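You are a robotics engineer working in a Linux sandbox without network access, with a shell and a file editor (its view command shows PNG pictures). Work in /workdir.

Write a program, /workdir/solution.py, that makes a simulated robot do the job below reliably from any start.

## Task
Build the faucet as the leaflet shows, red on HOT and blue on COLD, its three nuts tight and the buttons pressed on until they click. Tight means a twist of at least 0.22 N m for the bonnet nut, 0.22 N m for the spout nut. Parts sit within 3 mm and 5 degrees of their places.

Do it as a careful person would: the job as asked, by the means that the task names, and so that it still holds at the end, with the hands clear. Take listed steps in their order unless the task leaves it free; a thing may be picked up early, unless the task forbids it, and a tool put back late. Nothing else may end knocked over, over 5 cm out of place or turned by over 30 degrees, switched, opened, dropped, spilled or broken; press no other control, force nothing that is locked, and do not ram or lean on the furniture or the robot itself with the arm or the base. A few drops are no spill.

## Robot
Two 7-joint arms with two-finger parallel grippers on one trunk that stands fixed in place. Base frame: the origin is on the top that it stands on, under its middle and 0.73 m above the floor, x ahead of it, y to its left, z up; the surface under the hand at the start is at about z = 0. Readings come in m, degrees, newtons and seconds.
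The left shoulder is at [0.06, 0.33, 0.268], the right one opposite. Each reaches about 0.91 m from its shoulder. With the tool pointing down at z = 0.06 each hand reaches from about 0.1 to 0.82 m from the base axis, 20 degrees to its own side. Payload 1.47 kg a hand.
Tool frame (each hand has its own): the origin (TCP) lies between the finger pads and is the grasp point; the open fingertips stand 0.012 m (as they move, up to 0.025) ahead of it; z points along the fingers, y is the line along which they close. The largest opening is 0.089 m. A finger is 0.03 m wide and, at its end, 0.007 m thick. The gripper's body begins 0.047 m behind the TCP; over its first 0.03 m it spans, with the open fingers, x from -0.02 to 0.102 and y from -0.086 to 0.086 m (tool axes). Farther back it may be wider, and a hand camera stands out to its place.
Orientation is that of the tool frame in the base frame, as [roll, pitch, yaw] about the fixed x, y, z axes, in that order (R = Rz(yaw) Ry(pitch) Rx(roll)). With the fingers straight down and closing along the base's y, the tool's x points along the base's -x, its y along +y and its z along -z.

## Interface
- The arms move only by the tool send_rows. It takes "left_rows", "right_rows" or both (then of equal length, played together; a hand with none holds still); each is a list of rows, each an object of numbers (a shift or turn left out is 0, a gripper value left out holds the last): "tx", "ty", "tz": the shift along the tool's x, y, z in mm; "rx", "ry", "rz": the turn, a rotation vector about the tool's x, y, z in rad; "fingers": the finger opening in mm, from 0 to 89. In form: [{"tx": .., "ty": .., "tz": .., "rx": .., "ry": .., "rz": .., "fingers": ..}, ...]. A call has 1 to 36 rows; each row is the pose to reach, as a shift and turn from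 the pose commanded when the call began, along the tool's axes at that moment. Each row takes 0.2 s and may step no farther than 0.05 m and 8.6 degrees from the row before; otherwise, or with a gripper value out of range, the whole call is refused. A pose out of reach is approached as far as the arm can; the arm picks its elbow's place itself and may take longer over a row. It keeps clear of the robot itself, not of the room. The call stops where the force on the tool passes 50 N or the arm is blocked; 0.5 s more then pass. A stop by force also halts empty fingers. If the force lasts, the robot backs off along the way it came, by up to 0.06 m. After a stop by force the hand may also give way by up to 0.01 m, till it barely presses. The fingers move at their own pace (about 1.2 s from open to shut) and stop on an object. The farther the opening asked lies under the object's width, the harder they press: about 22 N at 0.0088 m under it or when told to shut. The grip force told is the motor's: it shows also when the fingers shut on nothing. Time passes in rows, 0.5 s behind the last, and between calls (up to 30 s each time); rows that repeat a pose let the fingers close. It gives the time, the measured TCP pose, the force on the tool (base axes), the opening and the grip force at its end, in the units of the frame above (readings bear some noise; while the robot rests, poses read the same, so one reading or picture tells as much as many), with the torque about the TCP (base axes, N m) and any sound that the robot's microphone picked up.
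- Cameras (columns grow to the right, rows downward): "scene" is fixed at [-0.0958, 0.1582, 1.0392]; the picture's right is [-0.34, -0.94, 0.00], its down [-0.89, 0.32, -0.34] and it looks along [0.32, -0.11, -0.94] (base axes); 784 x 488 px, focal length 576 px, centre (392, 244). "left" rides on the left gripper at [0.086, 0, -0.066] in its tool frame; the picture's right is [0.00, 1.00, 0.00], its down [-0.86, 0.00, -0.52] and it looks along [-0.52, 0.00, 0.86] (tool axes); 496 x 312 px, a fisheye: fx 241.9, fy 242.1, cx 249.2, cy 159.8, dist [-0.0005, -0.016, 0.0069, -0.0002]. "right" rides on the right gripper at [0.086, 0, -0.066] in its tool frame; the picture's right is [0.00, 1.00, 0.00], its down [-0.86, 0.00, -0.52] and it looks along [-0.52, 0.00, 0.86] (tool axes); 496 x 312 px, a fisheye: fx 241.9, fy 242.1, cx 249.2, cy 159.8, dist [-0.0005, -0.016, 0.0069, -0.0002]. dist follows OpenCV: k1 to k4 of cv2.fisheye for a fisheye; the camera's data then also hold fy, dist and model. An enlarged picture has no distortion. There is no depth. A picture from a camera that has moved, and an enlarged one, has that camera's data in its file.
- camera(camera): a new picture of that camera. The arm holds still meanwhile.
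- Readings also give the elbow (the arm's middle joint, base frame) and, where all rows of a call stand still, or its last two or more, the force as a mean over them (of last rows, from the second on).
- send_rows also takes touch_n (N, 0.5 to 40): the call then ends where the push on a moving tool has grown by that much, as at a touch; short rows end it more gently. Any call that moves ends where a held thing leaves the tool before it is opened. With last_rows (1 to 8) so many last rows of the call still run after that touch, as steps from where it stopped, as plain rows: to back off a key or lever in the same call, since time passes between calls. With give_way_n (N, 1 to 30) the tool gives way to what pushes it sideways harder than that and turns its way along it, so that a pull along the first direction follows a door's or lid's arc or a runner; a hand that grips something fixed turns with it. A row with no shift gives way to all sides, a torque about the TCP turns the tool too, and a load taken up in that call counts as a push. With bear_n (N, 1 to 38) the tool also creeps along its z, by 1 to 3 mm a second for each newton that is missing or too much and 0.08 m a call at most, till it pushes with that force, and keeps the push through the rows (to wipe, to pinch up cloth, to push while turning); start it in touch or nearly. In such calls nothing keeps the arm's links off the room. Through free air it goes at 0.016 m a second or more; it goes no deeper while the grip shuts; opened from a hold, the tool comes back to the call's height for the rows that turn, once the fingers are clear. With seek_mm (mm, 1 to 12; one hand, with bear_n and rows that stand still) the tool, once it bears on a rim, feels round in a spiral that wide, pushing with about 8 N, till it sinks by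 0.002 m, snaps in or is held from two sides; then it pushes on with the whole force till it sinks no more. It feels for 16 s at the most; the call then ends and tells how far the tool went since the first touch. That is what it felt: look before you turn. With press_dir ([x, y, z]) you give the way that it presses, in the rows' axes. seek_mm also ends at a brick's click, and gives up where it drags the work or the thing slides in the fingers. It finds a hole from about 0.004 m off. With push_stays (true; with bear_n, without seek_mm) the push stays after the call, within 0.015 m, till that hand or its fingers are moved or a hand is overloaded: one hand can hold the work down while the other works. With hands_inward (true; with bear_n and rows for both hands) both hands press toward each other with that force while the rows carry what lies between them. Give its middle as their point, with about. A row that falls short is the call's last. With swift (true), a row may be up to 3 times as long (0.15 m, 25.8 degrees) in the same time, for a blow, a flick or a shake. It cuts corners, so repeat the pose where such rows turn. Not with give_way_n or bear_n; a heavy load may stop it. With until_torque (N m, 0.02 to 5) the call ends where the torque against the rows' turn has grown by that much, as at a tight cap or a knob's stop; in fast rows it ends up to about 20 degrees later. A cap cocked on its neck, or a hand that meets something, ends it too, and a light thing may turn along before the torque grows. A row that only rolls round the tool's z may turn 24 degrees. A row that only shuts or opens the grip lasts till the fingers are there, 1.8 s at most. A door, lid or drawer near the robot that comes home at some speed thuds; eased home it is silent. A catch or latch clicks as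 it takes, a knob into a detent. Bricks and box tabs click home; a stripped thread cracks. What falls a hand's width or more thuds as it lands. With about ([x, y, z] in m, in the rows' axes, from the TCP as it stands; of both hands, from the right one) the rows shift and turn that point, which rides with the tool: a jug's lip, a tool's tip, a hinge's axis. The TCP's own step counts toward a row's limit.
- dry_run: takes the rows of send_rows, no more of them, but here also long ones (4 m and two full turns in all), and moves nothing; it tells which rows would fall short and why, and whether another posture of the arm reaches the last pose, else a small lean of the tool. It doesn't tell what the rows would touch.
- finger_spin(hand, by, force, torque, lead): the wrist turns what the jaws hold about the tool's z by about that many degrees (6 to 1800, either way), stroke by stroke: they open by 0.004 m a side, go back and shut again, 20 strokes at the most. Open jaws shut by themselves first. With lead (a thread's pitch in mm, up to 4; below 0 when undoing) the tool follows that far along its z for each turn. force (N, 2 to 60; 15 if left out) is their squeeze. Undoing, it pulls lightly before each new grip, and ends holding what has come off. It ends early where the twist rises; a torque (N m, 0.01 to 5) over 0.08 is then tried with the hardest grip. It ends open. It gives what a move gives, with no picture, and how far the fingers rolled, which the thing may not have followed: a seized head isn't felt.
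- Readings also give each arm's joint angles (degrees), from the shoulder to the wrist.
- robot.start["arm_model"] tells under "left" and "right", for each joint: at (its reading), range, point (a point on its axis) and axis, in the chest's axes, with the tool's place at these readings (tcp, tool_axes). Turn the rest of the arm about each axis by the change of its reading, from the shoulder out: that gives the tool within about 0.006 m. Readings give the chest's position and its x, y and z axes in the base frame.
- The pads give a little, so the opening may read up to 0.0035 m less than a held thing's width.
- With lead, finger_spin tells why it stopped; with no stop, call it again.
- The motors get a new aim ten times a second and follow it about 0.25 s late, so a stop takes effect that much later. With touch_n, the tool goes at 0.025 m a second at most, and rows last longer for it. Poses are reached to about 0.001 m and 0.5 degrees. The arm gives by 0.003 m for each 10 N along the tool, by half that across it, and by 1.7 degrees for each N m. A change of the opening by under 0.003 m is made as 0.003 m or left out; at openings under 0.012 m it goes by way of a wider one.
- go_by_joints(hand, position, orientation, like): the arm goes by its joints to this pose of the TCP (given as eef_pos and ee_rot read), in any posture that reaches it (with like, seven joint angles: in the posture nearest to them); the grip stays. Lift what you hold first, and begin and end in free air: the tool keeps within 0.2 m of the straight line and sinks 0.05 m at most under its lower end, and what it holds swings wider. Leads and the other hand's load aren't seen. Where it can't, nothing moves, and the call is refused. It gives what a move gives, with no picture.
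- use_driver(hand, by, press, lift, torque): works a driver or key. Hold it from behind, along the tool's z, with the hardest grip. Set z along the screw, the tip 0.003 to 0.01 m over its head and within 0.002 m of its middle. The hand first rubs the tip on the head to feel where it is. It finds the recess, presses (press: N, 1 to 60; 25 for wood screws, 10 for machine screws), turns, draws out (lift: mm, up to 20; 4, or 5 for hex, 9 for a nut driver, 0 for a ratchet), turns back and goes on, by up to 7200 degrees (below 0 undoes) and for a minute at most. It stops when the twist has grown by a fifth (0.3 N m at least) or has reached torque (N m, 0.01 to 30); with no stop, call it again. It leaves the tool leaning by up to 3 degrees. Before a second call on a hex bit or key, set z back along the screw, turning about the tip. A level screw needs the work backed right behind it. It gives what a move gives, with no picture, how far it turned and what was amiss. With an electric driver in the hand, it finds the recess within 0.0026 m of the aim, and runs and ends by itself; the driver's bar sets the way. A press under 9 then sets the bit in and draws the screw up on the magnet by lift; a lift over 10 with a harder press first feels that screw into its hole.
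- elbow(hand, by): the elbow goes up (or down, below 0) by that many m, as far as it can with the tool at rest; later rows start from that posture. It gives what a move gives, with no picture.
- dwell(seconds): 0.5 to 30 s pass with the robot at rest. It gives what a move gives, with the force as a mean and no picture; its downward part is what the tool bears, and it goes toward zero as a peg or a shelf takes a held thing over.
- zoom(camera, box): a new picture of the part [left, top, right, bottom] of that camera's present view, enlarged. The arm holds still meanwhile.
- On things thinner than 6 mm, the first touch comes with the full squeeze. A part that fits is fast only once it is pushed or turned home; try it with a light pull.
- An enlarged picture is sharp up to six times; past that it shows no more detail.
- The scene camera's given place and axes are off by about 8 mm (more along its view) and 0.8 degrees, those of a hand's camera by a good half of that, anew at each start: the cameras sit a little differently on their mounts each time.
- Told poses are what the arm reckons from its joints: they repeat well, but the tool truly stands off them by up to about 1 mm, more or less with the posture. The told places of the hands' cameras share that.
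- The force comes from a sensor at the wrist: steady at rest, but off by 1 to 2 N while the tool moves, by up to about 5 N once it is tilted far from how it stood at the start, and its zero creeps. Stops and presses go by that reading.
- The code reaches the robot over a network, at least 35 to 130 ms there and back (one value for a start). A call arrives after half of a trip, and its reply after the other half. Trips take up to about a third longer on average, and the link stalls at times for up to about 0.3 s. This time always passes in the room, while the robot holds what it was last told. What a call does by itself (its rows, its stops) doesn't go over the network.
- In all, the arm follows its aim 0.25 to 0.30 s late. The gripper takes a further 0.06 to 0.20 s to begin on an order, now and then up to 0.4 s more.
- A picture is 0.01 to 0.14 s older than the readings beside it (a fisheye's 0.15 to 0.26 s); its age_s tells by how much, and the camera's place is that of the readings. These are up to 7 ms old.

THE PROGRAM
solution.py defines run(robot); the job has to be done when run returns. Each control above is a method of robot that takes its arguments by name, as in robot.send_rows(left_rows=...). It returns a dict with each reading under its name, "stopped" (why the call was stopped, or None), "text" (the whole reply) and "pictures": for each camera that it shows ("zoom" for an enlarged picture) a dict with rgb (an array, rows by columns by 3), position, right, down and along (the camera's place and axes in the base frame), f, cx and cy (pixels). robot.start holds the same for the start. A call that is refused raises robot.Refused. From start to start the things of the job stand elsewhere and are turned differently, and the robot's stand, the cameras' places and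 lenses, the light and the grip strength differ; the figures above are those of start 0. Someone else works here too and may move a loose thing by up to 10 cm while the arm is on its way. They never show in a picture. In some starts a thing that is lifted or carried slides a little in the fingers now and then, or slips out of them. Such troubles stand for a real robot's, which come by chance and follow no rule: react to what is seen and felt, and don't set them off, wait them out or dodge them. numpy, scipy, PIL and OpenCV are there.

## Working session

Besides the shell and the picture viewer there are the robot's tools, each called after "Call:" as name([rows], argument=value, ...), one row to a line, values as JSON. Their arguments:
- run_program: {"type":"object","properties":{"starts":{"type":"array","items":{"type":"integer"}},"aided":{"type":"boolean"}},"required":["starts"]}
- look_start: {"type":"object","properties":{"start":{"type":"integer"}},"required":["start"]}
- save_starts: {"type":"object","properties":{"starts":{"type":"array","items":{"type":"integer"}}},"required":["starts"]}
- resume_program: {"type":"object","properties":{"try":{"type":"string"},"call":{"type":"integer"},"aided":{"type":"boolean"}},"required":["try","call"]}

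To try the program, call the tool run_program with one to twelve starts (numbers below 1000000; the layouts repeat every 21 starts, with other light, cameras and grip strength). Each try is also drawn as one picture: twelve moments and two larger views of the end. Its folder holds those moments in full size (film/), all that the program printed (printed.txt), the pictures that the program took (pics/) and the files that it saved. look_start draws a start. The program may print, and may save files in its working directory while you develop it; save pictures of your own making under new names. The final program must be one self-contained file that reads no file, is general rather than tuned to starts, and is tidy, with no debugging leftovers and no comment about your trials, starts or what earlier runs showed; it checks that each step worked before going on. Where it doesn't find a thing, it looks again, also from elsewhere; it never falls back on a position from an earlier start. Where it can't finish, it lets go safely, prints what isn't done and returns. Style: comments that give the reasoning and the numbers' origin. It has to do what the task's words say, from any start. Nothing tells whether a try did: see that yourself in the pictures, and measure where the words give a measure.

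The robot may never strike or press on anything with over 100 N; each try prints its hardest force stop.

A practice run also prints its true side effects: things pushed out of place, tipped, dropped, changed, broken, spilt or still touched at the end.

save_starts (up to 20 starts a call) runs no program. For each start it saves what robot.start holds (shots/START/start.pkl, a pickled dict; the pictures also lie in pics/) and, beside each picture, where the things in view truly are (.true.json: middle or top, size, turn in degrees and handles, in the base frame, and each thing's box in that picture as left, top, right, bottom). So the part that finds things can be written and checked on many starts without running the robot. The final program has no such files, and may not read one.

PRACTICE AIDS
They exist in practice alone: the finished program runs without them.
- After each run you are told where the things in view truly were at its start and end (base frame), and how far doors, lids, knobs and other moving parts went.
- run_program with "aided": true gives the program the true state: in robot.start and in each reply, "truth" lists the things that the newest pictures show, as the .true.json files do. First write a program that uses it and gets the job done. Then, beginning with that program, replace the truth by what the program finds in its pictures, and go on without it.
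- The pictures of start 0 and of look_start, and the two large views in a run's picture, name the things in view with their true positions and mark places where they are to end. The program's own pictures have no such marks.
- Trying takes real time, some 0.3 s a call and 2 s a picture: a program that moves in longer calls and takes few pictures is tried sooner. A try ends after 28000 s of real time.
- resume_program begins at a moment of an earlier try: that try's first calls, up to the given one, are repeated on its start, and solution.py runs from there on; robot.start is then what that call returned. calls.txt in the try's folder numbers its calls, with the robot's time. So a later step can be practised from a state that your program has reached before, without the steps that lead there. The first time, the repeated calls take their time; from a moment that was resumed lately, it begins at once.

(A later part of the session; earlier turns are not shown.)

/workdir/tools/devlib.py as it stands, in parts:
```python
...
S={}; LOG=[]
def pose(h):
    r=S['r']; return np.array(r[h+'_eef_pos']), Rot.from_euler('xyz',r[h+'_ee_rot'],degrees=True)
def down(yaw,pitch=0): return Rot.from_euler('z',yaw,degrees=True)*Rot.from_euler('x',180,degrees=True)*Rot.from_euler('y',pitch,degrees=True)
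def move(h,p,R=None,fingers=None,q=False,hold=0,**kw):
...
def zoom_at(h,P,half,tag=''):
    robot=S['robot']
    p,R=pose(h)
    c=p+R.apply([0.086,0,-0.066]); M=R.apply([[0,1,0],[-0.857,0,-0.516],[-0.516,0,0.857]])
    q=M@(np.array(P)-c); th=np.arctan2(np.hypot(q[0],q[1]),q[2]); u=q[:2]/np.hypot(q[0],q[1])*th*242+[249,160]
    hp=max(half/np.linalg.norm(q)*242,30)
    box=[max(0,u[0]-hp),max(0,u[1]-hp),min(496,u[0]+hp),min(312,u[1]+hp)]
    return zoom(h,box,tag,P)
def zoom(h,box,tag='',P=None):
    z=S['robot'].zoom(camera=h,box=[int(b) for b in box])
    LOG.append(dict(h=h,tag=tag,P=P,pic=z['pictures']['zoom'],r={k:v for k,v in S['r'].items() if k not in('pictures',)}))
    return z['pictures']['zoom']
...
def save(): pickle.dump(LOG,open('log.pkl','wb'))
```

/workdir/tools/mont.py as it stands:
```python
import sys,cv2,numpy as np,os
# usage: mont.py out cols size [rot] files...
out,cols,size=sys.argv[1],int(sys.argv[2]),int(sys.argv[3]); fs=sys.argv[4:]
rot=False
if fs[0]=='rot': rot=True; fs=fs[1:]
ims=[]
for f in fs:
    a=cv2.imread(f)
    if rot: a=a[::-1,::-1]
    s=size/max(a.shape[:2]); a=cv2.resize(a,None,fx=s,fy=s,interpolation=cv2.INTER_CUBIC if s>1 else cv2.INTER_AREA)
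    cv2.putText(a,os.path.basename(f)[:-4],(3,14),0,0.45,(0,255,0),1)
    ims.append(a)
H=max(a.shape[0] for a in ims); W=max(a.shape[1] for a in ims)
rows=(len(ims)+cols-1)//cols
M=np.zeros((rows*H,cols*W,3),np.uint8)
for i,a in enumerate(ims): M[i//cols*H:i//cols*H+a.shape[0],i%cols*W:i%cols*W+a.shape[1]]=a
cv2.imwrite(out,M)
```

```bash
cd /workdir; ls runs/005_start0; sed -n 1,44p runs/005_start0/printed.txt | cut -c1-150; L=($(ls runs/005_start0/pics/*zoom.png)); echo ${#L[@]}; python3 tools/mont.py v/a.png 6 250 ${L[@]:0:18}
```

```text
calls.txt
film
film.png
log.pkl
pics
printed.txt
solution.py
left [0.3  0.4  0.35] err [-0.6  0.5 -0.4] [-0.2  0.   0. ] [53.6, -63.9, -33.7, 130.5, -31.1, 106.4, -152.4] None
right [ 0.35 -0.04  0.3 ] err [-0.6  0.5  0.6] [-0.1  0.   0. ] [61.5, -13.8, -14.6, 118.9, -3.7, 74.6, -131.7] None
right [ 0.355 -0.04   0.19 ] err [ 0.3 -1.1 -0.9] [ 0.   0.1 -0.1] [60.1, -8.3, -15.3, 132.3, -2.6, 55.8, -133.5] None
right [ 0.355 -0.04   0.19 ] err [0.5 0.4 0.6] [-0.  0.  0.] [60.2, -8.3, -15.2, 132.1, -2.6, 55.9, -133.4] None
right [ 0.355 -0.04   0.26 ] err [-0.3 -0.1 -0.7] [ 0.1 -0.1  0. ] [59.7, -12.3, -14.0, 124.4, -3.2, 67.5, -132.7] None
right [ 0.355 -0.04   0.26 ] err [-0.2  0.   0.7] [-0.  0.  0.] [59.7, -12.2, -14.0, 124.1, -3.2, 67.8, -132.8] None
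right [ 0.355 -0.04   0.19 ] err [-0.1  0.4 -0.8] [-0.14  0.28  0.1 ] [55.0, -7.8, -10.2, 132.0, -1.5, 56.1, -89.4] None
right [ 0.355 -0.04   0.19 ] err [ 0.5 -0.1  0.5] [ 0.21 -0.35  0.2 ] [54.9, -8.4, -10.1, 132.5, -2.0, 55.4, -89.2] None
right [ 0.355 -0.04   0.26 ] err [-0.2 -0.2 -0.4] [ 0.    0.14 -0.2 ] [54.4, -11.9, -9.2, 124.1, -1.9, 67.8, -88.7] None
right [ 0.355 -0.04   0.26 ] err [ 0.   0.  -0.2] [-0.07  0.21 -0.2 ] [54.4, -11.8, -9.2, 124.0, -1.9, 67.9, -88.6] None
right [ 0.355 -0.04   0.19 ] err [ 0.2 -0.1  0.9] [ 0.1 -0.5 -0. ] [49.9, -8.5, -5.1, 132.6, -1.3, 55.4, -44.4] None
right [ 0.355 -0.04   0.19 ] err [ 0.2  0.3 -0.1] [-0.2  0.2  0.1] [49.9, -7.8, -5.2, 132.0, -0.9, 56.1, -44.9] None
right [ 0.355 -0.04   0.26 ] err [-0.4 -0.1  0. ] [0.1 0.1 0.2] [53.9, -12.0, -8.7, 124.3, -1.8, 67.6, -44.1] None
right [ 0.355 -0.04   0.26 ] err [ 0.9 -0.6 -0.3] [-0.   0.2  0.1] [53.8, -11.8, -8.8, 124.0, -1.8, 67.7, -44.2] None
right [ 0.355 -0.04   0.19 ] err [-0.2  0.8 -0.1] [-0.14 -0.14 -0.2 ] [49.2, -8.0, -4.3, 132.2, -1.0, 55.7, 0.6] None
right [ 0.355 -0.04   0.19 ] err [-0.5  0.   0.1] [-0.07 -0.21 -0.  ] [49.2, -8.2, -4.4, 132.4, -1.0, 55.7, 0.4] None
right [ 0.355 -0.04   0.26 ] err [ 0.  -0.8  0. ] [0.21 0.07 0.1 ] [48.6, -12.0, -3.9, 124.4, -0.7, 67.5, -0.1] None
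right [ 0.355 -0.04   0.26 ] err [0.9 0.3 0.6] [ 0.21  0.21 -0.  ] [48.6, -11.7, -3.9, 124.0, -0.6, 67.7, -0.1] None
right [ 0.355 -0.04   0.19 ] err [-0.2 -0.1 -0.8] [-0.5 -0.1 -0.3] [44.1, -7.8, 0.6, 132.1, -0.4, 56.0, 45.2] None
right [ 0.355 -0.04   0.19 ] err [0.1 0.2 0. ] [ 0.1 -0.3  0.3] [44.1, -8.2, 0.5, 132.5, -0.1, 55.5, 44.3] None
right [ 0.355 -0.04   0.26 ] err [ 0.5 -0.6  0.4] [ 0.4  0.1 -0.2] [43.4, -11.9, 0.8, 124.3, 0.5, 67.5, 44.2] None
right [ 0.355 -0.04   0.26 ] err [ 0.1 -0.2 -0.3] [-0.2  0.3  0.3] [43.5, -11.5, 0.9, 123.9, 0.3, 68.0, 44.0] None
right [ 0.355 -0.04   0.26 ] err [-0.1  0.1  0. ] [ 0.1 -0.2 -0.1] [53.5, -12.1, -8.3, 124.3, -1.9, 67.4, -43.8] None
right [0.355 0.062 0.18 ] err [ 0.1  0.9 -0.1] [-0.  -0.1 -0.2] [56.5, 6.9, -3.4, 116.8, 0.4, 56.2, -36.9] None
right [0.355 0.062 0.18 ] err [-0.3 -0.5  0.2] [ 0.1 -0.2 -0.2] [56.4, 6.6, -3.5, 117.3, 0.4, 56.0, -37.0] None
right [0.355 0.062 0.18 ] err [0.5 0.4 0. ] [-0.2  0.3  0.2] [49.5, 7.1, 3.6, 116.5, -0.3, 56.7, -126.9] None
right [0.355 0.062 0.18 ] err [ 0.2 -0.7 -0.1] [-0.2  0.3  0.2] [49.5, 6.9, 3.6, 116.7, -0.3, 56.7, -127.0] None
right [ 0.355 -0.142  0.18 ] err [-0.8  0.  -0.8] [ 0.3 -0.5 -0.4] [39.2, -20.6, -6.3, 145.9, -2.8, 54.1, -54.7] None
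right [ 0.355 -0.142  0.18 ] err [ 0.  -0.4 -0.3] [-0.2  0.2  0.2] [39.3, -19.8, -6.6, 145.0, -2.7, 55.0, -55.5] None
right [ 0.355 -0.142  0.18 ] err [0.1 0.7 0.6] [-0.   0.1  0.2] [52.3, -21.0, -18.9, 144.9, -8.0, 55.4, -141.0] None
right [ 0.355 -0.142  0.18 ] err [-0.3 -0.4 -0.2] [-0.   0.1  0. ] [52.2, -21.1, -18.9, 145.1, -8.1, 55.2, -140.9] None
right [ 0.3549 -0.1422  0.1798] err [-0.2 -0.1  0.1] [-0.  -0.   0.1] [52.2, -21.1, -18.9, 145.1, -8.1, 55.2, -140.9] None
right [ 0.3552 -0.1419  0.1798] err [0.9 0.4 0.1] [0. 0. 0.] [52.3, -20.7, -19.0, 144.8, -8.0, 55.2, -141.0] None
right [ 0.3557 -0.1414  0.1798] err [-0.8  0.1  0. ] [-0.  -0.   0.1] [52.3, -20.9, -18.9, 145.0, -8.0, 55.2, -140.9] None
right [ 0.3567 -0.1404  0.1798] err [ 0.2 -0.2  0. ] [-0.  -0.  -0.5] [52.3, -20.5, -18.9, 144.7, -7.8, 55.1, -140.6] None
right [ 0.3557 -0.1414  0.1798] err [ 0.5 -0.3 -0.1] [-0.  -0.   0.1] [52.3, -20.7, -19.0, 144.9, -8.0, 55.1, -141.1] None
right [ 0.3552 -0.1419  0.1798] err [ 0.1  0.7 -0.4] [-0.  -0.   0.1] [52.3, -20.8, -18.9, 145.0, -8.0, 55.2, -140.9] None
right [ 0.3547 -0.1424  0.1798] err [ 0.1 -0.3  0.7] [-0.  0.  0.] [52.2, -21.2, -18.9, 145.1, -8.1, 55.4, -141.0] None
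right [ 0.3542 -0.1429  0.1798] err [-0.6 -0.3 -0.2] [-0.  -0.   0.1] [52.1, -21.4, -18.8, 145.4, -8.1, 55.3, -140.9] None
right [ 0.3  -0.4   0.35] err [-1.9 -0.4 -0.6] [ 0.3 -0.3  0. ] [40.3, -57.6, -30.0, 132.0, -25.2, 100.3, -161.9] None
left [ 0.35 -0.04  0.3 ] err [0.7 0.3 0.3] [-0.1  0.   0. ] [75.9, -1.9, -23.7, 107.1, -0.7, 74.7, -127.6] None
left [ 0.355 -0.04   0.19 ] err [-0.6  0.  -0.3] [0. 0. 0.] [73.7, 3.2, -22.6, 120.0, 1.5, 57.1, -129.6] None
left [ 0.355 -0.04   0.19 ] err [-0.8 -0.2 -0.1] [0. 0. 0.] [73.8, 3.2, -22.6, 120.0, 1.5, 57.1, -129.6] None
left [ 0.355 -0.04   0.26 ] err [ 0.2 -0.3  0. ] [-0.1  0.   0. ] [72.9, -0.4, -21.5, 112.1, -0.1, 68.2, -128.5] None
36
```

View /workdir/v/a.png

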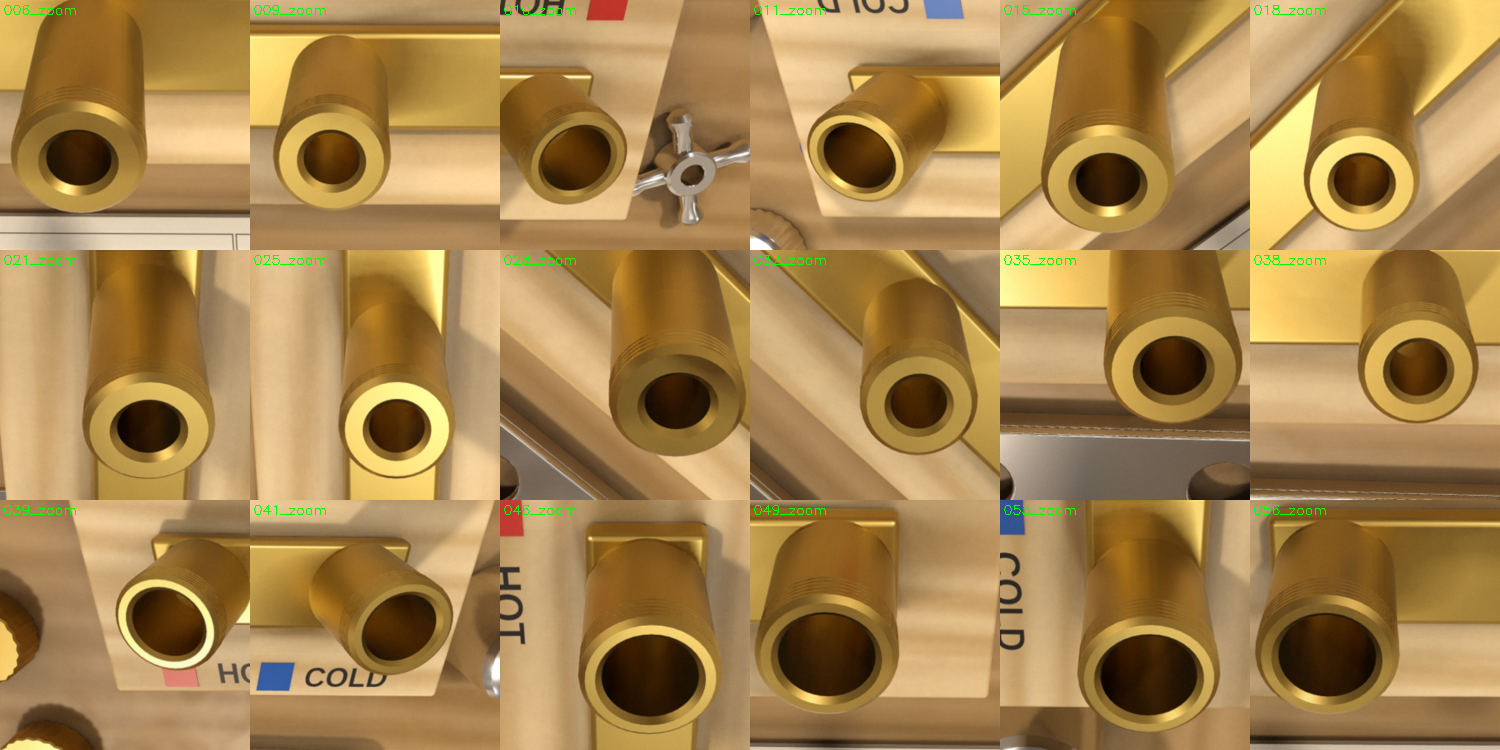

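```bash
cd /workdir; cat > tools/an1.py <<'EOF'
import pickle,numpy as np,cv2
from scipy.spatial.transform import Rotation as Rot
from scipy.optimize import least_squares
from scipy import ndimage as ni
L=pickle.load(open('runs/005_start0/log.pkl','rb'))
def cam(p,d=np.zeros(6)):
    R=np.array([p['right'],p['down'],p['along']]); u,s,vt=np.linalg.svd(R); R=u@vt
    c=np.array(p['position'])+R.T@d[:3]
    return Rot.from_rotvec(d[3:]).as_matrix().T@R,c
def proj(p,P,d=np.zeros(6)):
    R,c=cam(p,d); q=(P-c)@R.T
    return q[...,:2]/q[...,2:]*p['f']+[p['cx'],p['cy']]
def back(p,uv,z,d=np.zeros(6)):
    R,c=cam(p,d); r=np.c_[(uv-[p['cx'],p['cy']])/p['f'],np.ones(len(uv))]@R
    return c+r*((z-c[2])/r[:,2])[:,None]
if __name__=='__main__':
  # nominal mount
  for e in L[:3]+L[20:22]:
    r=e['r'];h=e['h'];T=Rot.from_euler('xyz',r[h+'_ee_rot'],degrees=True)
    print(np.round(T.inv().apply(e['pic']['position']-np.array(r[h+'_eef_pos'])),5),np.round(T.inv().apply(e['pic']['along']),4),e['pic']['f'])
  obs=[]
  for e in L:
    g=cv2.GaussianBlur(e['pic']['rgb'].astype(np.float32),(0,0),1)
    G=g[...,1]
    m=(G<75)&(g[...,2]<30)
    lab,n=ni.label(ni.binary_opening(m,iterations=4))
    best=None
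    for i in range(1,n+1):
        k=(lab==i).astype(np.uint8)
        c=max(cv2.findContours(k,cv2.RETR_EXTERNAL,cv2.CHAIN_APPROX_NONE)[0],key=len)
        if len(c)<200: continue
        el=cv2.fitEllipse(c); fill=cv2.contourArea(c)/(np.pi*el[1][0]*el[1][1]/4)
        if abs(fill-1)<0.02 and el[1][0]/el[1][1]>0.6 and (best is None or abs(fill-1)<best[0]): best=(abs(fill-1),c[:,0,:].astype(float))
    if best: obs.append((e,best[1][::8]))
  print(len(obs),len(L))
  def res(x):
    o=[]
    for e,c in obs:
        k=int(e['tag'][4]); P=x[3*k:3*k+3]; d=x[11:17] if e['h']=='left' else x[17:23]
        q=back(e['pic'],c,P[2],d); o.append(np.linalg.norm(q[:,:2]-P[:2],axis=1)-x[9+(k==1)])
    return np.concatenate(o)*1000
  x0=np.r_[[0.355,0.062,0.105,0.355,-0.04,0.12,0.355,-0.142,0.105],0.01,0.007,np.zeros(12)]
  s=least_squares(res,x0,loss='soft_l1',f_scale=0.2,x_scale=1e-3)
  print(np.round(s.x*1000,2),np.median(abs(s.fun)))
  np.save('v/x0.npy',s.x)
EOF
python3 tools/an1.py
```

```text
[ 0.086  -0.001  -0.0653] [-5.158e-01 -6.000e-04  8.567e-01] 1571.0
[ 0.086  -0.0007 -0.0653] [-5.157e-01 -4.000e-04  8.568e-01] 1850.3
[ 0.086  -0.0007 -0.0653] [-5.157e-01 -4.000e-04  8.567e-01] 1568.3
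[ 0.0872  0.0002 -0.0652] [-5.154e-01 -6.000e-04  8.570e-01] 1560.3
[ 0.0872  0.0002 -0.0652] [-5.154e-01 -7.000e-04  8.570e-01] 1557.6
30 36
[ 3.5931e+02  5.1390e+01  7.7960e+01  3.5956e+02 -5.0350e+01  9.3780e+01
  3.5944e+02 -1.5265e+02  7.7740e+01  1.0630e+01  7.2800e+00 -1.9900e+00
 -1.3780e+01  2.6170e+01 -1.0100e+00  6.7800e+00  1.5000e-01 -8.1000e-01
 -1.6500e+01  2.2270e+01 -2.9700e+00  5.0500e+00 -2.6500e+00] 0.3887076400932235
```

```bash
cd /workdir; cat > tools/geo.py <<'EOF'
import pickle,numpy as np,cv2
from scipy.spatial.transform import Rotation as Rot
from scipy.optimize import least_squares
from scipy import ndimage as ni
from an1 import cam,proj,back
def prep(p):
    if 'g' not in p:
        g=cv2.GaussianBlur(np.log(p['rgb'].astype(np.float32)+15),(0,0),1.2)
        p['g']=g; p['gx']=cv2.Sobel(g,-1,1,0)/8; p['gy']=cv2.Sobel(g,-1,0,1)/8
def samp(img,uv):
    sh=uv.shape[:-1]; u=uv.reshape(-1,2).astype(np.float32)
    n=len(u); w=1000; pad=(-n)%w
    u=np.vstack([u,np.zeros((pad,2),np.float32)]).reshape(-1,w,2)
    return cv2.remap(img,u[...,0]-0.5,u[...,1]-0.5,cv2.INTER_LINEAR).reshape(-1,3)[:n].reshape(sh+(3,))
def circle(P,r,dz,n=72):
    a=np.arange(n)*2*np.pi/n
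    e=np.c_[np.cos(a),np.sin(a),0*a]; t=np.c_[-np.sin(a),np.cos(a),0*a]
    r=np.asarray(r)[...,None,None]; dz=np.asarray(dz)[...,None,None]
    return P+r*e+dz*np.array([0,0,1.]),t
def normals(p,X,T,d):
    u=proj(p,X,d); t=proj(p,X+T*1e-4,d)-u; t/=np.linalg.norm(t,axis=-1,keepdims=True)
    return u,np.stack([t[...,1],-t[...,0]],-1)
def strength(p,u,n):
    prep(p); return np.linalg.norm(samp(p['gx'],u)*n[...,:1]+samp(p['gy'],u)*n[...,1:],axis=-1)
def edges(p,X,T,d,w):
    u,n=normals(p,X,T,d); s=np.arange(-w,w+.01,0.5)
    E=strength(p,u[:,None]+s[None,:,None]*n[:,None],n[:,None])
    k=E.argmax(1); ok=(k>0)&(k<len(s)-1)&(E.max(1)>0.02); k=np.clip(k,1,len(s)-2); i=np.arange(len(k))
    a,b,c=E[i,k-1],E[i,k],E[i,k+1]; o=s[k]+0.25*(a-c)/np.minimum(a-2*b+c,-1e-9)
    return u+o[:,None]*n,n,ok
def tomo(views,rs,zs,cap=0.06):
    Rr,Z=np.meshgrid(rs,zs); M=np.zeros(Rr.shape)
    for p,P,d in views:
        X,T=circle(P,Rr,Z,48); u,n=normals(p,X,T,d)
        M+=np.minimum(strength(p,u,n),cap).mean(-1)
    return M/len(views)
def show(M,rs,zs,title,scale=3,npk=12):
    mx=ni.maximum_filter(M,7); pk=np.argwhere((M==mx)); pk=pk[np.argsort(-M[pk[:,0],pk[:,1]])][:npk]
    print(title,' '.join(f'({rs[j]*1e3:.1f},{zs[i]*1e3:.1f}:{M[i,j]*1e3:.0f})' for i,j in pk))
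    a=cv2.applyColorMap(np.uint8(255*M[::-1]/M.max()),cv2.COLORMAP_INFERNO)
    a=cv2.resize(a,None,fx=scale,fy=scale,interpolation=cv2.INTER_CUBIC); cv2.putText(a,title,(2,12),0,0.45,(255,255,255),1); return a
EOF
cat > tools/an2.py <<'EOF'
import sys; sys.path.insert(0,'tools')
from geo import *
L=pickle.load(open('runs/005_start0/log.pkl','rb'))
x=np.load('v/x0.npy')
zt=np.array([0,-0.5157,0.8568]) # tool z in camera axes
sh=x[11:14]@zt; x[11:14]-=sh*zt; x[17:20]-=sh*zt; x[[2,5,8]]+=sh
def D(x,h): return x[11:17] if h=='left' else x[17:23]
for w in (10,6,4,3):
    obs=[]
    for e in L:
        k=int(e['tag'][4]); X,T=circle(x[3*k:3*k+3],x[9+(k==1)],0.)
        u,n,ok=edges(e['pic'],X,T,D(x,e['h']),w); obs.append((e,k,u[ok]))
    def res(x,sep=False):
        o=[]
        for e,k,u in obs:
            P=x[3*k:3*k+3]; q=back(e['pic'],u,P[2],D(x,e['h'])); o.append(1000*(np.linalg.norm(q[:,:2]-P[:2],axis=1)-x[9+(k==1)]))
        return o if sep else np.r_[np.concatenate(o),(x[11:14]+x[17:20])@zt*1e4]
    s=least_squares(res,x,loss='soft_l1',f_scale=0.2,x_scale=1e-3); x=s.x
    print(np.round(x*1000,2).tolist(),np.median(abs(s.fun)))
np.save('v/x1.npy',x)
V={0:[],1:[],2:[]}
for e,k,u in obs:
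    d=D(x,e['h']); P=x[3*k:3*k+3].copy()
    def r1(y):
        q=back(e['pic'],u,y[2],d); return 1000*(np.linalg.norm(q[:,:2]-y[:2],axis=1)-x[9+(k==1)])
    s=least_squares(lambda y:r1(np.r_[y,P[2]]),P[:2],loss='soft_l1',f_scale=0.05,x_scale=1e-3)
    s3=least_squares(r1,P,loss='soft_l1',f_scale=0.05,x_scale=1e-3)
    print(e['h'],k,np.round(e['r'][e['h']+'_ee_rot'][2]),np.round(e['pic']['position'][2],2),np.round((s.x-P[:2])*1000,2),np.round((s3.x-P)*1000,2),np.round(np.median(abs(s3.fun)),3))
    V[k].append((e['pic'],np.r_[s.x,P[2]],d))
rs=np.arange(0.004,0.018,0.0001); zs=np.arange(-0.006,0.005,0.0001)
cv2.imwrite('v/a.png',np.hstack([show(tomo(V[1],rs,zs),rs,zs,'centre'),show(tomo(V[0]+V[2],rs,zs),rs,zs,'side')]))
EOF
python3 tools/an2.py
```

```text
[359.3, 51.36, 106.58, 359.54, -50.44, 121.96, 359.25, -152.53, 106.41, 10.57, 7.21, -1.73, 0.47, 1.22, -3.64, 5.34, 0.65, -0.44, -1.74, -1.99, -2.45, 3.09, 0.35] 0.36324466553121343
[359.34, 51.36, 106.38, 359.61, -50.44, 121.74, 359.27, -152.56, 106.26, 10.58, 7.17, -1.84, 0.49, 1.12, -3.22, 5.85, -0.52, -0.05, -1.94, -1.99, -2.54, 1.47, 1.12] 0.25115337746554456
[359.27, 51.39, 106.45, 359.62, -50.44, 121.72, 359.28, -152.6, 106.17, 10.54, 7.17, -1.92, 0.6, 1.2, -2.61, 6.28, -0.89, 0.08, -2.04, -2.07, -2.71, 0.91, 1.06] 0.1739430812144902
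[359.26, 51.42, 106.46, 359.63, -50.44, 121.7, 359.29, -152.68, 106.08, 10.51, 7.18, -2.03, 0.65, 1.24, -2.28, 6.69, -0.74, 0.18, -2.13, -2.13, -2.95, 0.42, 1.18] 0.1358867566435833
right 1 -180.0 0.26 [-0.03 -0.17] [ 0.6  -0.28 -0.98] 0.089
right 1 -180.0 0.33 [-0.09 -0.06] [-0.26 -0.03  0.38] 0.101
right 0 -180.0 0.33 [ 0.19 -0.21] [-0.46 -0.89  1.61] 0.133
right 2 -180.0 0.33 [-0.13  0.02] [ 0.57 -0.95 -1.81] 0.087
right 1 135.0 0.26 [-0.01 -0.06] [ 0.64 -0.77 -1.24] 0.081
right 1 135.0 0.33 [ 0.03 -0.15] [ 0.16 -0.3  -0.41] 0.112
right 1 90.0 0.26 [ 0.07 -0.05] [ 0.14 -0.86 -1.05] 0.082
right 1 90.0 0.33 [ 0.09 -0.17] [ 0.11 -0.44 -0.57] 0.089
right 1 45.0 0.26 [0.17 0.02] [ 0.1  -0.08 -0.18] 0.071
right 1 45.0 0.33 [0.17 0.04] [0.52 0.51 1.33] 0.075
right 1 0.0 0.26 [0.22 0.06] [-5.39 -1.08 -9.48] 0.012
right 1 0.0 0.32 [0.02 0.07] [-1.49 -0.23 -3.78] 0.073
right 0 0.0 0.32 [-0.04  0.04] [ 0.58 -0.57  1.48] 0.114
right 2 0.0 0.32 [ 0.08 -0.02] [ 0.01 -0.14 -0.21] 0.076
right 0 90.0 0.25 [0.3  0.09] [0.3  0.15 0.09] 0.112
right 0 -180.0 0.25 [ 0.04 -0.14] [ 0.39 -0.2  -0.52] 0.083
right 2 90.0 0.24 [0.27 0.14] [0.27 0.43 0.41] 0.117
right 2 180.0 0.25 [ 0.04 -0.  ] [ 0.36 -0.06 -0.48] 0.076
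left 1 180.0 0.26 [-0.07  0.07] [ 1.23 -0.14 -1.92] 0.071
left 1 180.0 0.33 [-0.19 -0.  ] [  4.77  -0.56 -12.57] 0.02
left 0 180.0 0.33 [-0.23  0.09] [-0.29  0.03  0.16] 0.152
left 2 180.0 0.33 [-0.   -0.07] [ 0.53 -0.74 -1.27] 0.078
left 1 -135.0 0.26 [ 0.01 -0.03] [ 0.52  0.38 -1.01] 0.078
left 1 -135.0 0.33 [-0.03  0.01] [  3.76   2.96 -13.05] 0.016
left 1 -90.0 0.26 [-0.03  0.15] [-0.04 -0.01  0.28] 0.081
left 1 -90.0 0.33 [-0.03  0.01] [-0.06 -0.57  1.66] 0.082
left 1 -45.0 0.26 [-0.06  0.03] [-0.03  0.    0.07] 0.101
left 1 -45.0 0.33 [-0.08  0.11] [-0.11  0.14 -0.09] 0.148
left 1 -0.0 0.26 [-0.03  0.03] [-0.25  0.01 -0.34] 0.114
left 1 -0.0 0.32 [-0.1   0.09] [-0.25  0.08 -0.38] 0.143
left 0 -0.0 0.32 [-0.01  0.01] [ 0.11 -0.13  0.29] 0.178
left 2 -0.0 0.32 [-0.08  0.  ] [0.38 0.65 1.26] 0.1
left 0 -90.0 0.25 [0.1  0.04] [ 0.07 -0.44  0.95] 0.09
left 0 -180.0 0.24 [-0.25  0.07] [ 1.52 -0.27 -2.51] 0.02
left 2 -90.0 0.25 [0.03 0.27] [0.02 0.01 0.51] 0.126
left 2 -180.0 0.25 [-0.03 -0.07] [-0.58  0.02  0.82] 0.076
centre (7.0,-0.2:45) (8.1,2.4:39) (13.8,0.2:36) (12.7,2.5:36) (14.2,-0.4:36) (4.8,-3.6:30) (4.6,-4.4:29) (4.9,4.4:25) (14.1,-5.5:23) (11.2,-6.0:22) (10.4,-6.0:21) (9.6,-4.8:20)
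side (10.5,-0.1:50) (10.2,0.5:49) (11.5,2.0:44) (15.0,0.4:40) (13.8,2.2:39) (11.6,-2.1:36) (12.0,4.0:34) (12.8,-3.7:34) (8.9,-3.3:33) (12.8,-0.1:32) (8.1,-4.6:31) (15.3,-3.6:31)
```

```bash
cd /workdir; L=($(ls runs/005_start0/pics/*zoom.png)); python3 - <<EOF
import cv2,numpy as np
a=cv2.imread('v/a.png')
b=np.hstack([cv2.resize(cv2.imread(f)[150:496,0:420],(a.shape[1]//2,346*a.shape[1]//2//420)) for f in ("${L[0]}","${L[15]}")])
cv2.imwrite('v/b.png',np.vstack([a,b]))
EOF
```

```text
(no output)
```

View /workdir/v/b.png

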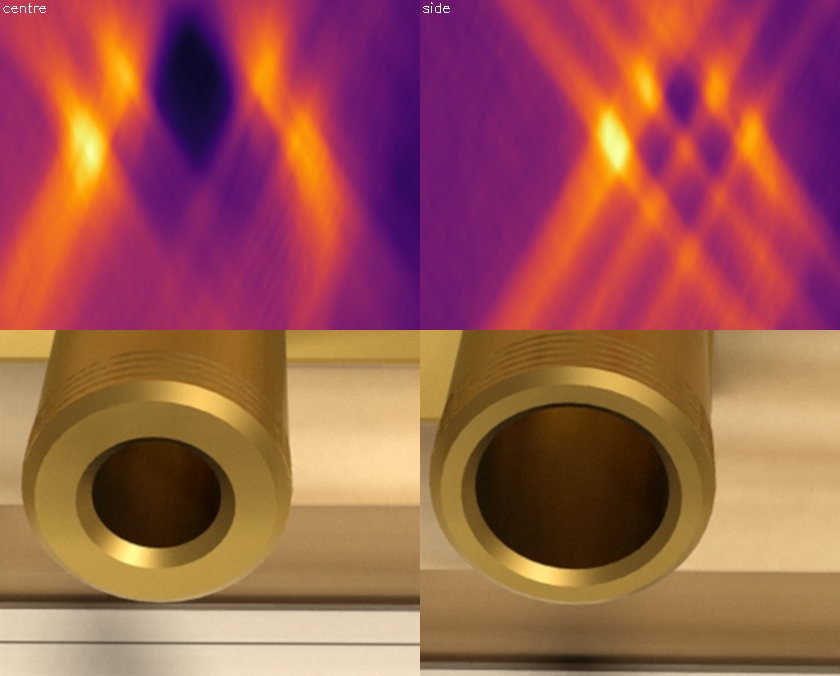

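```bash
cd /workdir; cat tools/devlib.py > solution.py; cat >> solution.py <<'EOF'
def run(robot):
    S['r']=robot.start; S['robot']=robot
    parts={'right':[('seal',[0.246,-0.347,0.007],.02),('shroud',[0.332,-0.381,0.03],.045),('button',[0.389,-0.373,0.006],.02),('ring',[0.52,-0.258,0.004],.03),('cap',[0.465,-0.262,0.01],.035),('plate',[0.231,-0.184,0.01],.04),('platec',[0.233,-0.082,0.01],.04)],
           'left':[('cart',[0.175,0.144,0.04],.04),('div',[0.177,0.194,0.03],.025),('nut',[0.315,0.174,0.009],.03),('handle',[0.383,0.272,0.008],.04),('hub',[0.479,0.365,0.03],.04)]}
    poses={'right':[([0.36,-0.36,0.13],180),([0.27,-0.33,0.12],180),([0.30,-0.30,0.13],90),([0.36,-0.33,0.12],0),([0.47,-0.28,0.12],180),([0.47,-0.30,0.12],90),([0.45,-0.3,0.13],270),([0.24,-0.14,0.13],180),([0.22,-0.14,0.13],90),([0.22,-0.14,0.15],0)],
           'left':[([0.19,0.16,0.16],180),([0.19,0.16,0.16],270),([0.2,0.17,0.16],0),([0.32,0.22,0.13],180),([0.33,0.22,0.13],270),([0.36,0.24,0.13],0),([0.45,0.34,0.16],180),([0.45,0.34,0.16],270),([0.46,0.35,0.16],0)]}
    move('left',[0.3,0.4,0.35])
    for h,sg in (('right',-1),('left',1)):
        prev=180
        for p,yaw in poses[h]:
            cur,R=pose(h)
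            move(h,[cur[0],cur[1],0.22],q=True)
            if abs((yaw-prev+180)%360-180)>100:
                mid=90 if h=='right' else 270
                if {yaw,prev}=={90,270}: mid=0
                move(h,[cur[0],cur[1],0.22],down(mid),q=True)
            prev=yaw
            move(h,[p[0],p[1],0.22],down(yaw),q=True)
            move(h,p,down(yaw),hold=2)
            P,R=pose(h)
            for n,c,w in parts[h]:
                q=R.inv().apply(c-P)-[0.086,0,-0.066]
                inc=np.degrees(np.arctan2(np.hypot(q[0],q[1]),q[2]))
                if np.linalg.norm(q)<0.3 and inc<52 and q[0]<-0.01 and abs(q[1])<0.12: zoom_at(h,c,w,n)
        cur,R=pose(h); move(h,[cur[0],cur[1],0.3],down(180+sg*90),q=True)
        move(h,[0.3,0.4*sg,0.35],down(180))
    # each hand looks at the other
    move('left',[0.33,0.13,0.25],down(180))
    move('right',[0.33,-0.2,0.36],down(180))
    move('right',[0.33,-0.2,0.36],down(270)*Rot.from_euler('y',0,degrees=True)) if 0 else None
    move('right',[0.33,-0.12,0.36],down(200))
    robot.camera(camera='scene')
    S['robot'].zoom(camera='right',box=[330,40,496,260])
    save()
EOF
```

```text
(no output)
```

Call:
run_program(starts=[0])

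```text
start 0: the program ran to its end; ended at 138 s after 115 calls; force stops 0; side effects: none; picture: runs/006_start0/film.png
truly, at the start (base frame, m): cover plate middle [0.233, -0.082, 0.007], turned -91.0 degrees; valve seal middle [0.166, -0.141, 0.007], turned -103.0 degrees; hot cartridge middle [0.175, 0.144, 0.037], turned -93.0 degrees; valve shroud middle [0.323, -0.246, 0.025], turned -92.0 degrees; cross handle middle [0.406, 0.142, 0.008], turned -70.0 degrees; valve seal middle [0.246, -0.347, 0.007], turned -120.0 degrees; cold cartridge middle [0.18, 0.244, 0.037], turned -93.0 degrees; valve shroud middle [0.332, -0.381, 0.025], turned -93.0 degrees; cross handle middle [0.383, 0.272, 0.008], turned -47.0 degrees; spray diverter middle [0.177, 0.194, 0.022], turned -93.0 degrees; bearing ring middle [0.52, -0.258, 0.004], turned -72.0 degrees; swivel spout middle [0.395, 0.381, 0.056], turned -101.0 degrees; bonnet nut middle [0.251, 0.164, 0.009], turned -97.0 degrees; hot button middle [0.389, -0.373, 0.006], turned -124.0 degrees; bonnet nut middle [0.315, 0.174, 0.009], turned -68.0 degrees; cold button middle [0.398, -0.217, 0.006], turned -121.0 degrees
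truly, at the end (base frame, m): cover plate middle [0.233, -0.082, 0.007], turned -91.0 degrees; valve seal middle [0.166, -0.141, 0.007], turned -103.0 degrees; hot cartridge middle [0.175, 0.144, 0.037], turned -93.0 degrees; valve shroud middle [0.323, -0.246, 0.025], turned -92.0 degrees; cross handle middle [0.406, 0.142, 0.008], turned -70.0 degrees; valve seal middle [0.246, -0.347, 0.007], turned -120.0 degrees; cold cartridge middle [0.18, 0.244, 0.037], turned -93.0 degrees; valve shroud middle [0.332, -0.381, 0.025], turned -93.0 degrees; cross handle middle [0.383, 0.272, 0.008], turned -47.0 degrees; spray diverter middle [0.177, 0.194, 0.022], turned -93.0 degrees; bearing ring middle [0.52, -0.258, 0.004], turned -72.0 degrees; swivel spout middle [0.395, 0.381, 0.056], turned -101.0 degrees; bonnet nut middle [0.251, 0.164, 0.009], turned -97.0 degrees; hot button middle [0.389, -0.373, 0.006], turned -124.0 degrees; bonnet nut middle [0.315, 0.174, 0.009], turned -68.0 degrees; cold button middle [0.398, -0.217, 0.006], turned -121.0 degrees
3  -0.3   0.13] err [-0.2 -0.2  0.1] [ 0.1 -0.1  0.2] [13.5, -41.6, -7.3, 168.6, -6.0, 52.8, -78.5] None
right [ 0.36 -0.33  0.12] err [-0.3 -0.8  0.1] [-0.2  0.1  0.3] [-9.9, -24.3, 10.4, 159.4, 5.8, 44.9, -4.8] None
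right [ 0.47 -0.28  0.12] err [-0.5 -0.5 -0.2] [-0.1 -0.2 -0.4] [28.5, -1.8, -21.5, 138.3, -1.1, 43.1, -171.9] None
right [ 0.47 -0.3   0.12] err [-0.1 -0.5  0.3] [ 0.1  0.3 -0.2] [17.9, -1.7, -13.9, 138.1, -0.3, 43.8, -85.5] None
right [ 0.45 -0.3   0.13] err [-1.  -0.2 -0.1] [-0.  -0.   0.2] [-0.1, -6.8, 4.5, 142.0, 0.7, 44.8, 93.6] None
right [ 0.24 -0.14  0.13] err [-0.5  1.2 -0.4] [0.3 0.4 0.1] [-26.2, -84.7, 64.1, 158.5, 64.2, 94.7, 173.1] None
right [ 0.22 -0.14  0.13] err [18.7  0.4 90.3] [3.90e-01 6.00e-02 8.54e+01] [-35.7, -86.8, 49.0, 147.8, 52.4, 107.9, 173.9] None
right [ 0.22 -0.14  0.15] err [18.7  0.4 70.3] [  0.45  -0.32 175.4 ] [-35.7, -86.9, 49.0, 147.8, 52.4, 107.9, 173.9] None
right [ 0.3  -0.4   0.35] err [-1.4  0.5 -1.6] [ 0.4 -0.  -0.2] [-60.9, -52.1, 24.9, 132.7, 19.8, 96.5, 137.5] None
left [0.19 0.16 0.16] err [ 0.6 -0.1  0.7] [-0. -0.  0.] [67.6, -54.9, -15.3, 168.5, -13.6, 66.1, -115.7] None
left [0.19 0.16 0.16] err [-0.2  0.7  0.2] [-0.2  0.1 -0.1] [44.6, -54.3, 8.0, 169.1, 7.3, 65.0, -43.9] None
left [0.2  0.17 0.16] err [0.5 0.6 0.2] [ 0.1 -0.  -0. ] [20.4, -59.5, 27.7, 168.0, 25.2, 70.3, 26.4] None
left [0.32 0.22 0.13] err [0.3 0.3 0.3] [ 0.  -0.1  0.2] [58.9, -36.5, -37.7, 160.6, -27.3, 52.9, -135.6] None
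left [0.33 0.22 0.13] err [-0.8  0.2 -0.2] [-0.2  0.  -0.3] [38.0, -28.8, -16.8, 160.2, -10.6, 47.9, -60.0] None
left [0.36 0.24 0.13] err [-0.3  0.   0.4] [ 0.1 -0.  -0. ] [17.1, -22.5, -0.4, 156.4, -0.3, 46.1, 17.0] None
left [0.45 0.34 0.16] err [-1.   1.3  0.9] [0.2 0.  0.2] [56.1, -18.3, -55.8, 139.1, -19.2, 52.9, -166.3] None
left [0.45 0.34 0.16] err [-0.2 -0.7  0.2] [-0.1 -0.2 -0.1] [36.8, -12.8, -37.4, 139.7, -9.9, 50.8, -83.8] None
left [0.46 0.35 0.16] err [-0.5 -0.2  0.7] [ 0.1  0.2 -0.3] [23.4, -8.9, -25.7, 137.4, -5.0, 51.0, 0.8] None
left [0.3  0.4  0.35] err [-0.1  0.7 -0.2] [-0.2 -0.3 -0.2] [46.3, -60.2, -31.9, 131.3, -28.0, 102.6, -157.9] None
left [0.33 0.13 0.25] err [ 0.   0.  -0.8] [ 0.1  0.3 -0. ] [62.4, -29.1, -22.2, 138.6, -11.2, 69.4, -133.2] None
right [ 0.33 -0.2   0.36] err [-0.8 -1.5  0.1] [ 0.   0.  -0.3] [-55.0, -61.0, 40.8, 122.3, 36.8, 107.5, 160.6] None
right [ 0.33 -0.12  0.36] err [ 0.4  0.6 -0.2] [-0.26  0.12  0.5 ] [-49.9, -58.3, 47.5, 115.8, 40.7, 106.9, 153.5] None
```

```bash
cd /workdir; cat >> tools/geo.py <<'EOF'
def visible(X,P,c,prof):
    """prof: closed polygon (r,z) in m relative to P"""
    prof=np.array(prof); z0=prof[:,1].min()-1e-3; s=2e4
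    m=np.zeros((int((prof[:,1].max()-z0+1e-3)*s),int((prof[:,0].max()+1e-3)*s)),np.uint8)
    cv2.fillPoly(m,[np.int32((prof-[0,z0])*s)],1)
    d=c-X; d/=np.linalg.norm(d,axis=1,keepdims=True)
    t=np.r_[np.arange(0.0006,0.006,0.0003),np.arange(0.006,0.08,0.001)]
    Q=X[:,None]-P+t[None,:,None]*d[:,None]
    i=((Q[...,2]-z0)*s).astype(int); j=(np.hypot(Q[...,0],Q[...,1])*s).astype(int)
    ins=(i>=0)&(i<m.shape[0])&(j<m.shape[1])
    return ~(ins&(m[np.clip(i,0,m.shape[0]-1),np.clip(j,0,m.shape[1]-1)]>0)).any(1)
def cres(p,u,P,r,dz,d):
    q=back(p,u,P[2]+dz,d); return 1000*(np.linalg.norm(q[:,:2]-P[:2],axis=1)-r)
EOF
cat > tools/an3.py <<'EOF'
import sys; sys.path.insert(0,'tools')
from geo import *
L=pickle.load(open('runs/005_start0/log.pkl','rb'))
x=np.load('v/x1.npy'); x[[2,5,8]]+=0.002
zt=np.array([0,-0.5157,0.8568])
def D(x,h): return x[11:17] if h=='left' else x[17:23]
# dims: per type 4 radii + 2 depths
x=np.r_[x,np.array([6.9,8.2,12.7,14.1,-2.3,-2.3, 10.3,11.5,13.7,15,-2.0,-1.8])/1000]
def circs(x,k):
    y=x[23:29] if k==1 else x[29:35]
    return [(y[0],y[4]),(y[1],0),(y[2],0),(y[3],y[5])]
for w in (5,4,3,2,2):
    obs=[]
    for e in L:
        k=int(e['tag'][4]); P=x[3*k:3*k+3]; C=circs(x,k); d=D(x,e['h'])
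        prof=[(C[0][0],-.03)]+C+[(C[3][0],-.03)]
        Pv=P+e.get('off',0)
        for j,(r,dz) in enumerate(C):
            X,T=circle(Pv,r,dz); v=visible(X,Pv,cam(e['pic'],d)[1],prof)
            u,n,ok=edges(e['pic'],X,T,d,w); obs.append((e,k,j,u[ok&v]))
    # own shift per view first -> dims
    for e in L:
        k=int(e['tag'][4]); o=[a for a in obs if a[0] is e]; C=circs(x,k)
        f=lambda y:np.concatenate([cres(e['pic'],u,x[3*k:3*k+3]+y,*C[j],D(x,e['h'])) for _,_,j,u in o])
        s=least_squares(lambda y:f(np.r_[y,0]),np.zeros(2),loss='cauchy',f_scale=0.1,x_scale=1e-3); e['off']=np.r_[s.x,0]
        s=least_squares(f,np.zeros(3),loss='cauchy',f_scale=0.1,x_scale=1e-3); e['o3']=s.x; e['med']=np.median(abs(s.fun))
    def r2(y):
        z=np.r_[x[:23],y]; return np.concatenate([cres(e['pic'],u,z[3*k:3*k+3]+e['off'],*circs(z,k)[j],D(z,e['h'])) for e,k,j,u in obs])
    x[23:]=least_squares(r2,x[23:],loss='cauchy',f_scale=0.1,x_scale=1e-3).x
    def res(y):
        z=np.r_[y,x[23:]]
        return np.r_[np.concatenate([cres(e['pic'],u,z[3*k:3*k+3],*circs(z,k)[j],D(z,e['h'])) for e,k,j,u in obs]),(z[11:14]+z[17:20])@zt*1e4]
    old=x.copy()
    s=least_squares(res,x[:23],loss='soft_l1',f_scale=0.2,x_scale=1e-3); x[:23]=s.x
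    for e in L:
        k=int(e['tag'][4]); Pv=old[3*k:3*k+3]+e['off']; u=proj(e['pic'],Pv[None],D(old,e['h']))
        e['off']=back(e['pic'],u,x[3*k+2],D(x,e['h']))[0]-x[3*k:3*k+3]
print(np.round(x*1000,2).tolist(),np.median(abs(s.fun)))
print('off',np.round(np.std([e['off'] for e in L],0)*1000,3),'o3',np.round(np.mean([e['o3'] for e in L],0)*1000,3),np.round(np.std([e['o3'] for e in L],0)*1000,3),np.round([e['med'] for e in L],2))
np.save('v/x2.npy',x)
EOF
time python3 tools/an3.py
L=($(ls runs/006_start0/pics/*zoom.png)); echo ${#L[@]}; python3 tools/mont.py v/a.png 11 140 ${L[@]}
```

```text
[359.1, 51.44, 108.89, 359.46, -50.57, 124.38, 359.02, -152.47, 108.58, -2559749.21, -15412802.53, -1.43, 0.38, 1.26, -4.26, 4.31, 1.46, -0.46, -0.75, -1.48, 1.99, 2.3, 3.43, 6.73, 8.23, 12.52, 14.08, -1.66, -1.84, 10.25, 11.55, 13.77, 15.01, -1.53, -1.43] 0.306114815674316
off [0.487 0.449 0.   ] o3 [-0.043 -0.054 -0.037] [0.736 0.523 0.998] [0.03 0.02 0.03 0.04 0.02 0.02 0.02 0.02 0.03 0.02 0.03 0.02 0.11 0.04
 0.04 0.04 0.02 0.03 0.03 0.02 0.03 0.04 0.04 0.02 0.03 0.02 0.03 0.02
 0.08 0.02 0.05 0.04 0.03 0.04 0.04 0.04]
45
real	0m11.032s
user	0m16.415s
sys	0m0.447s
```

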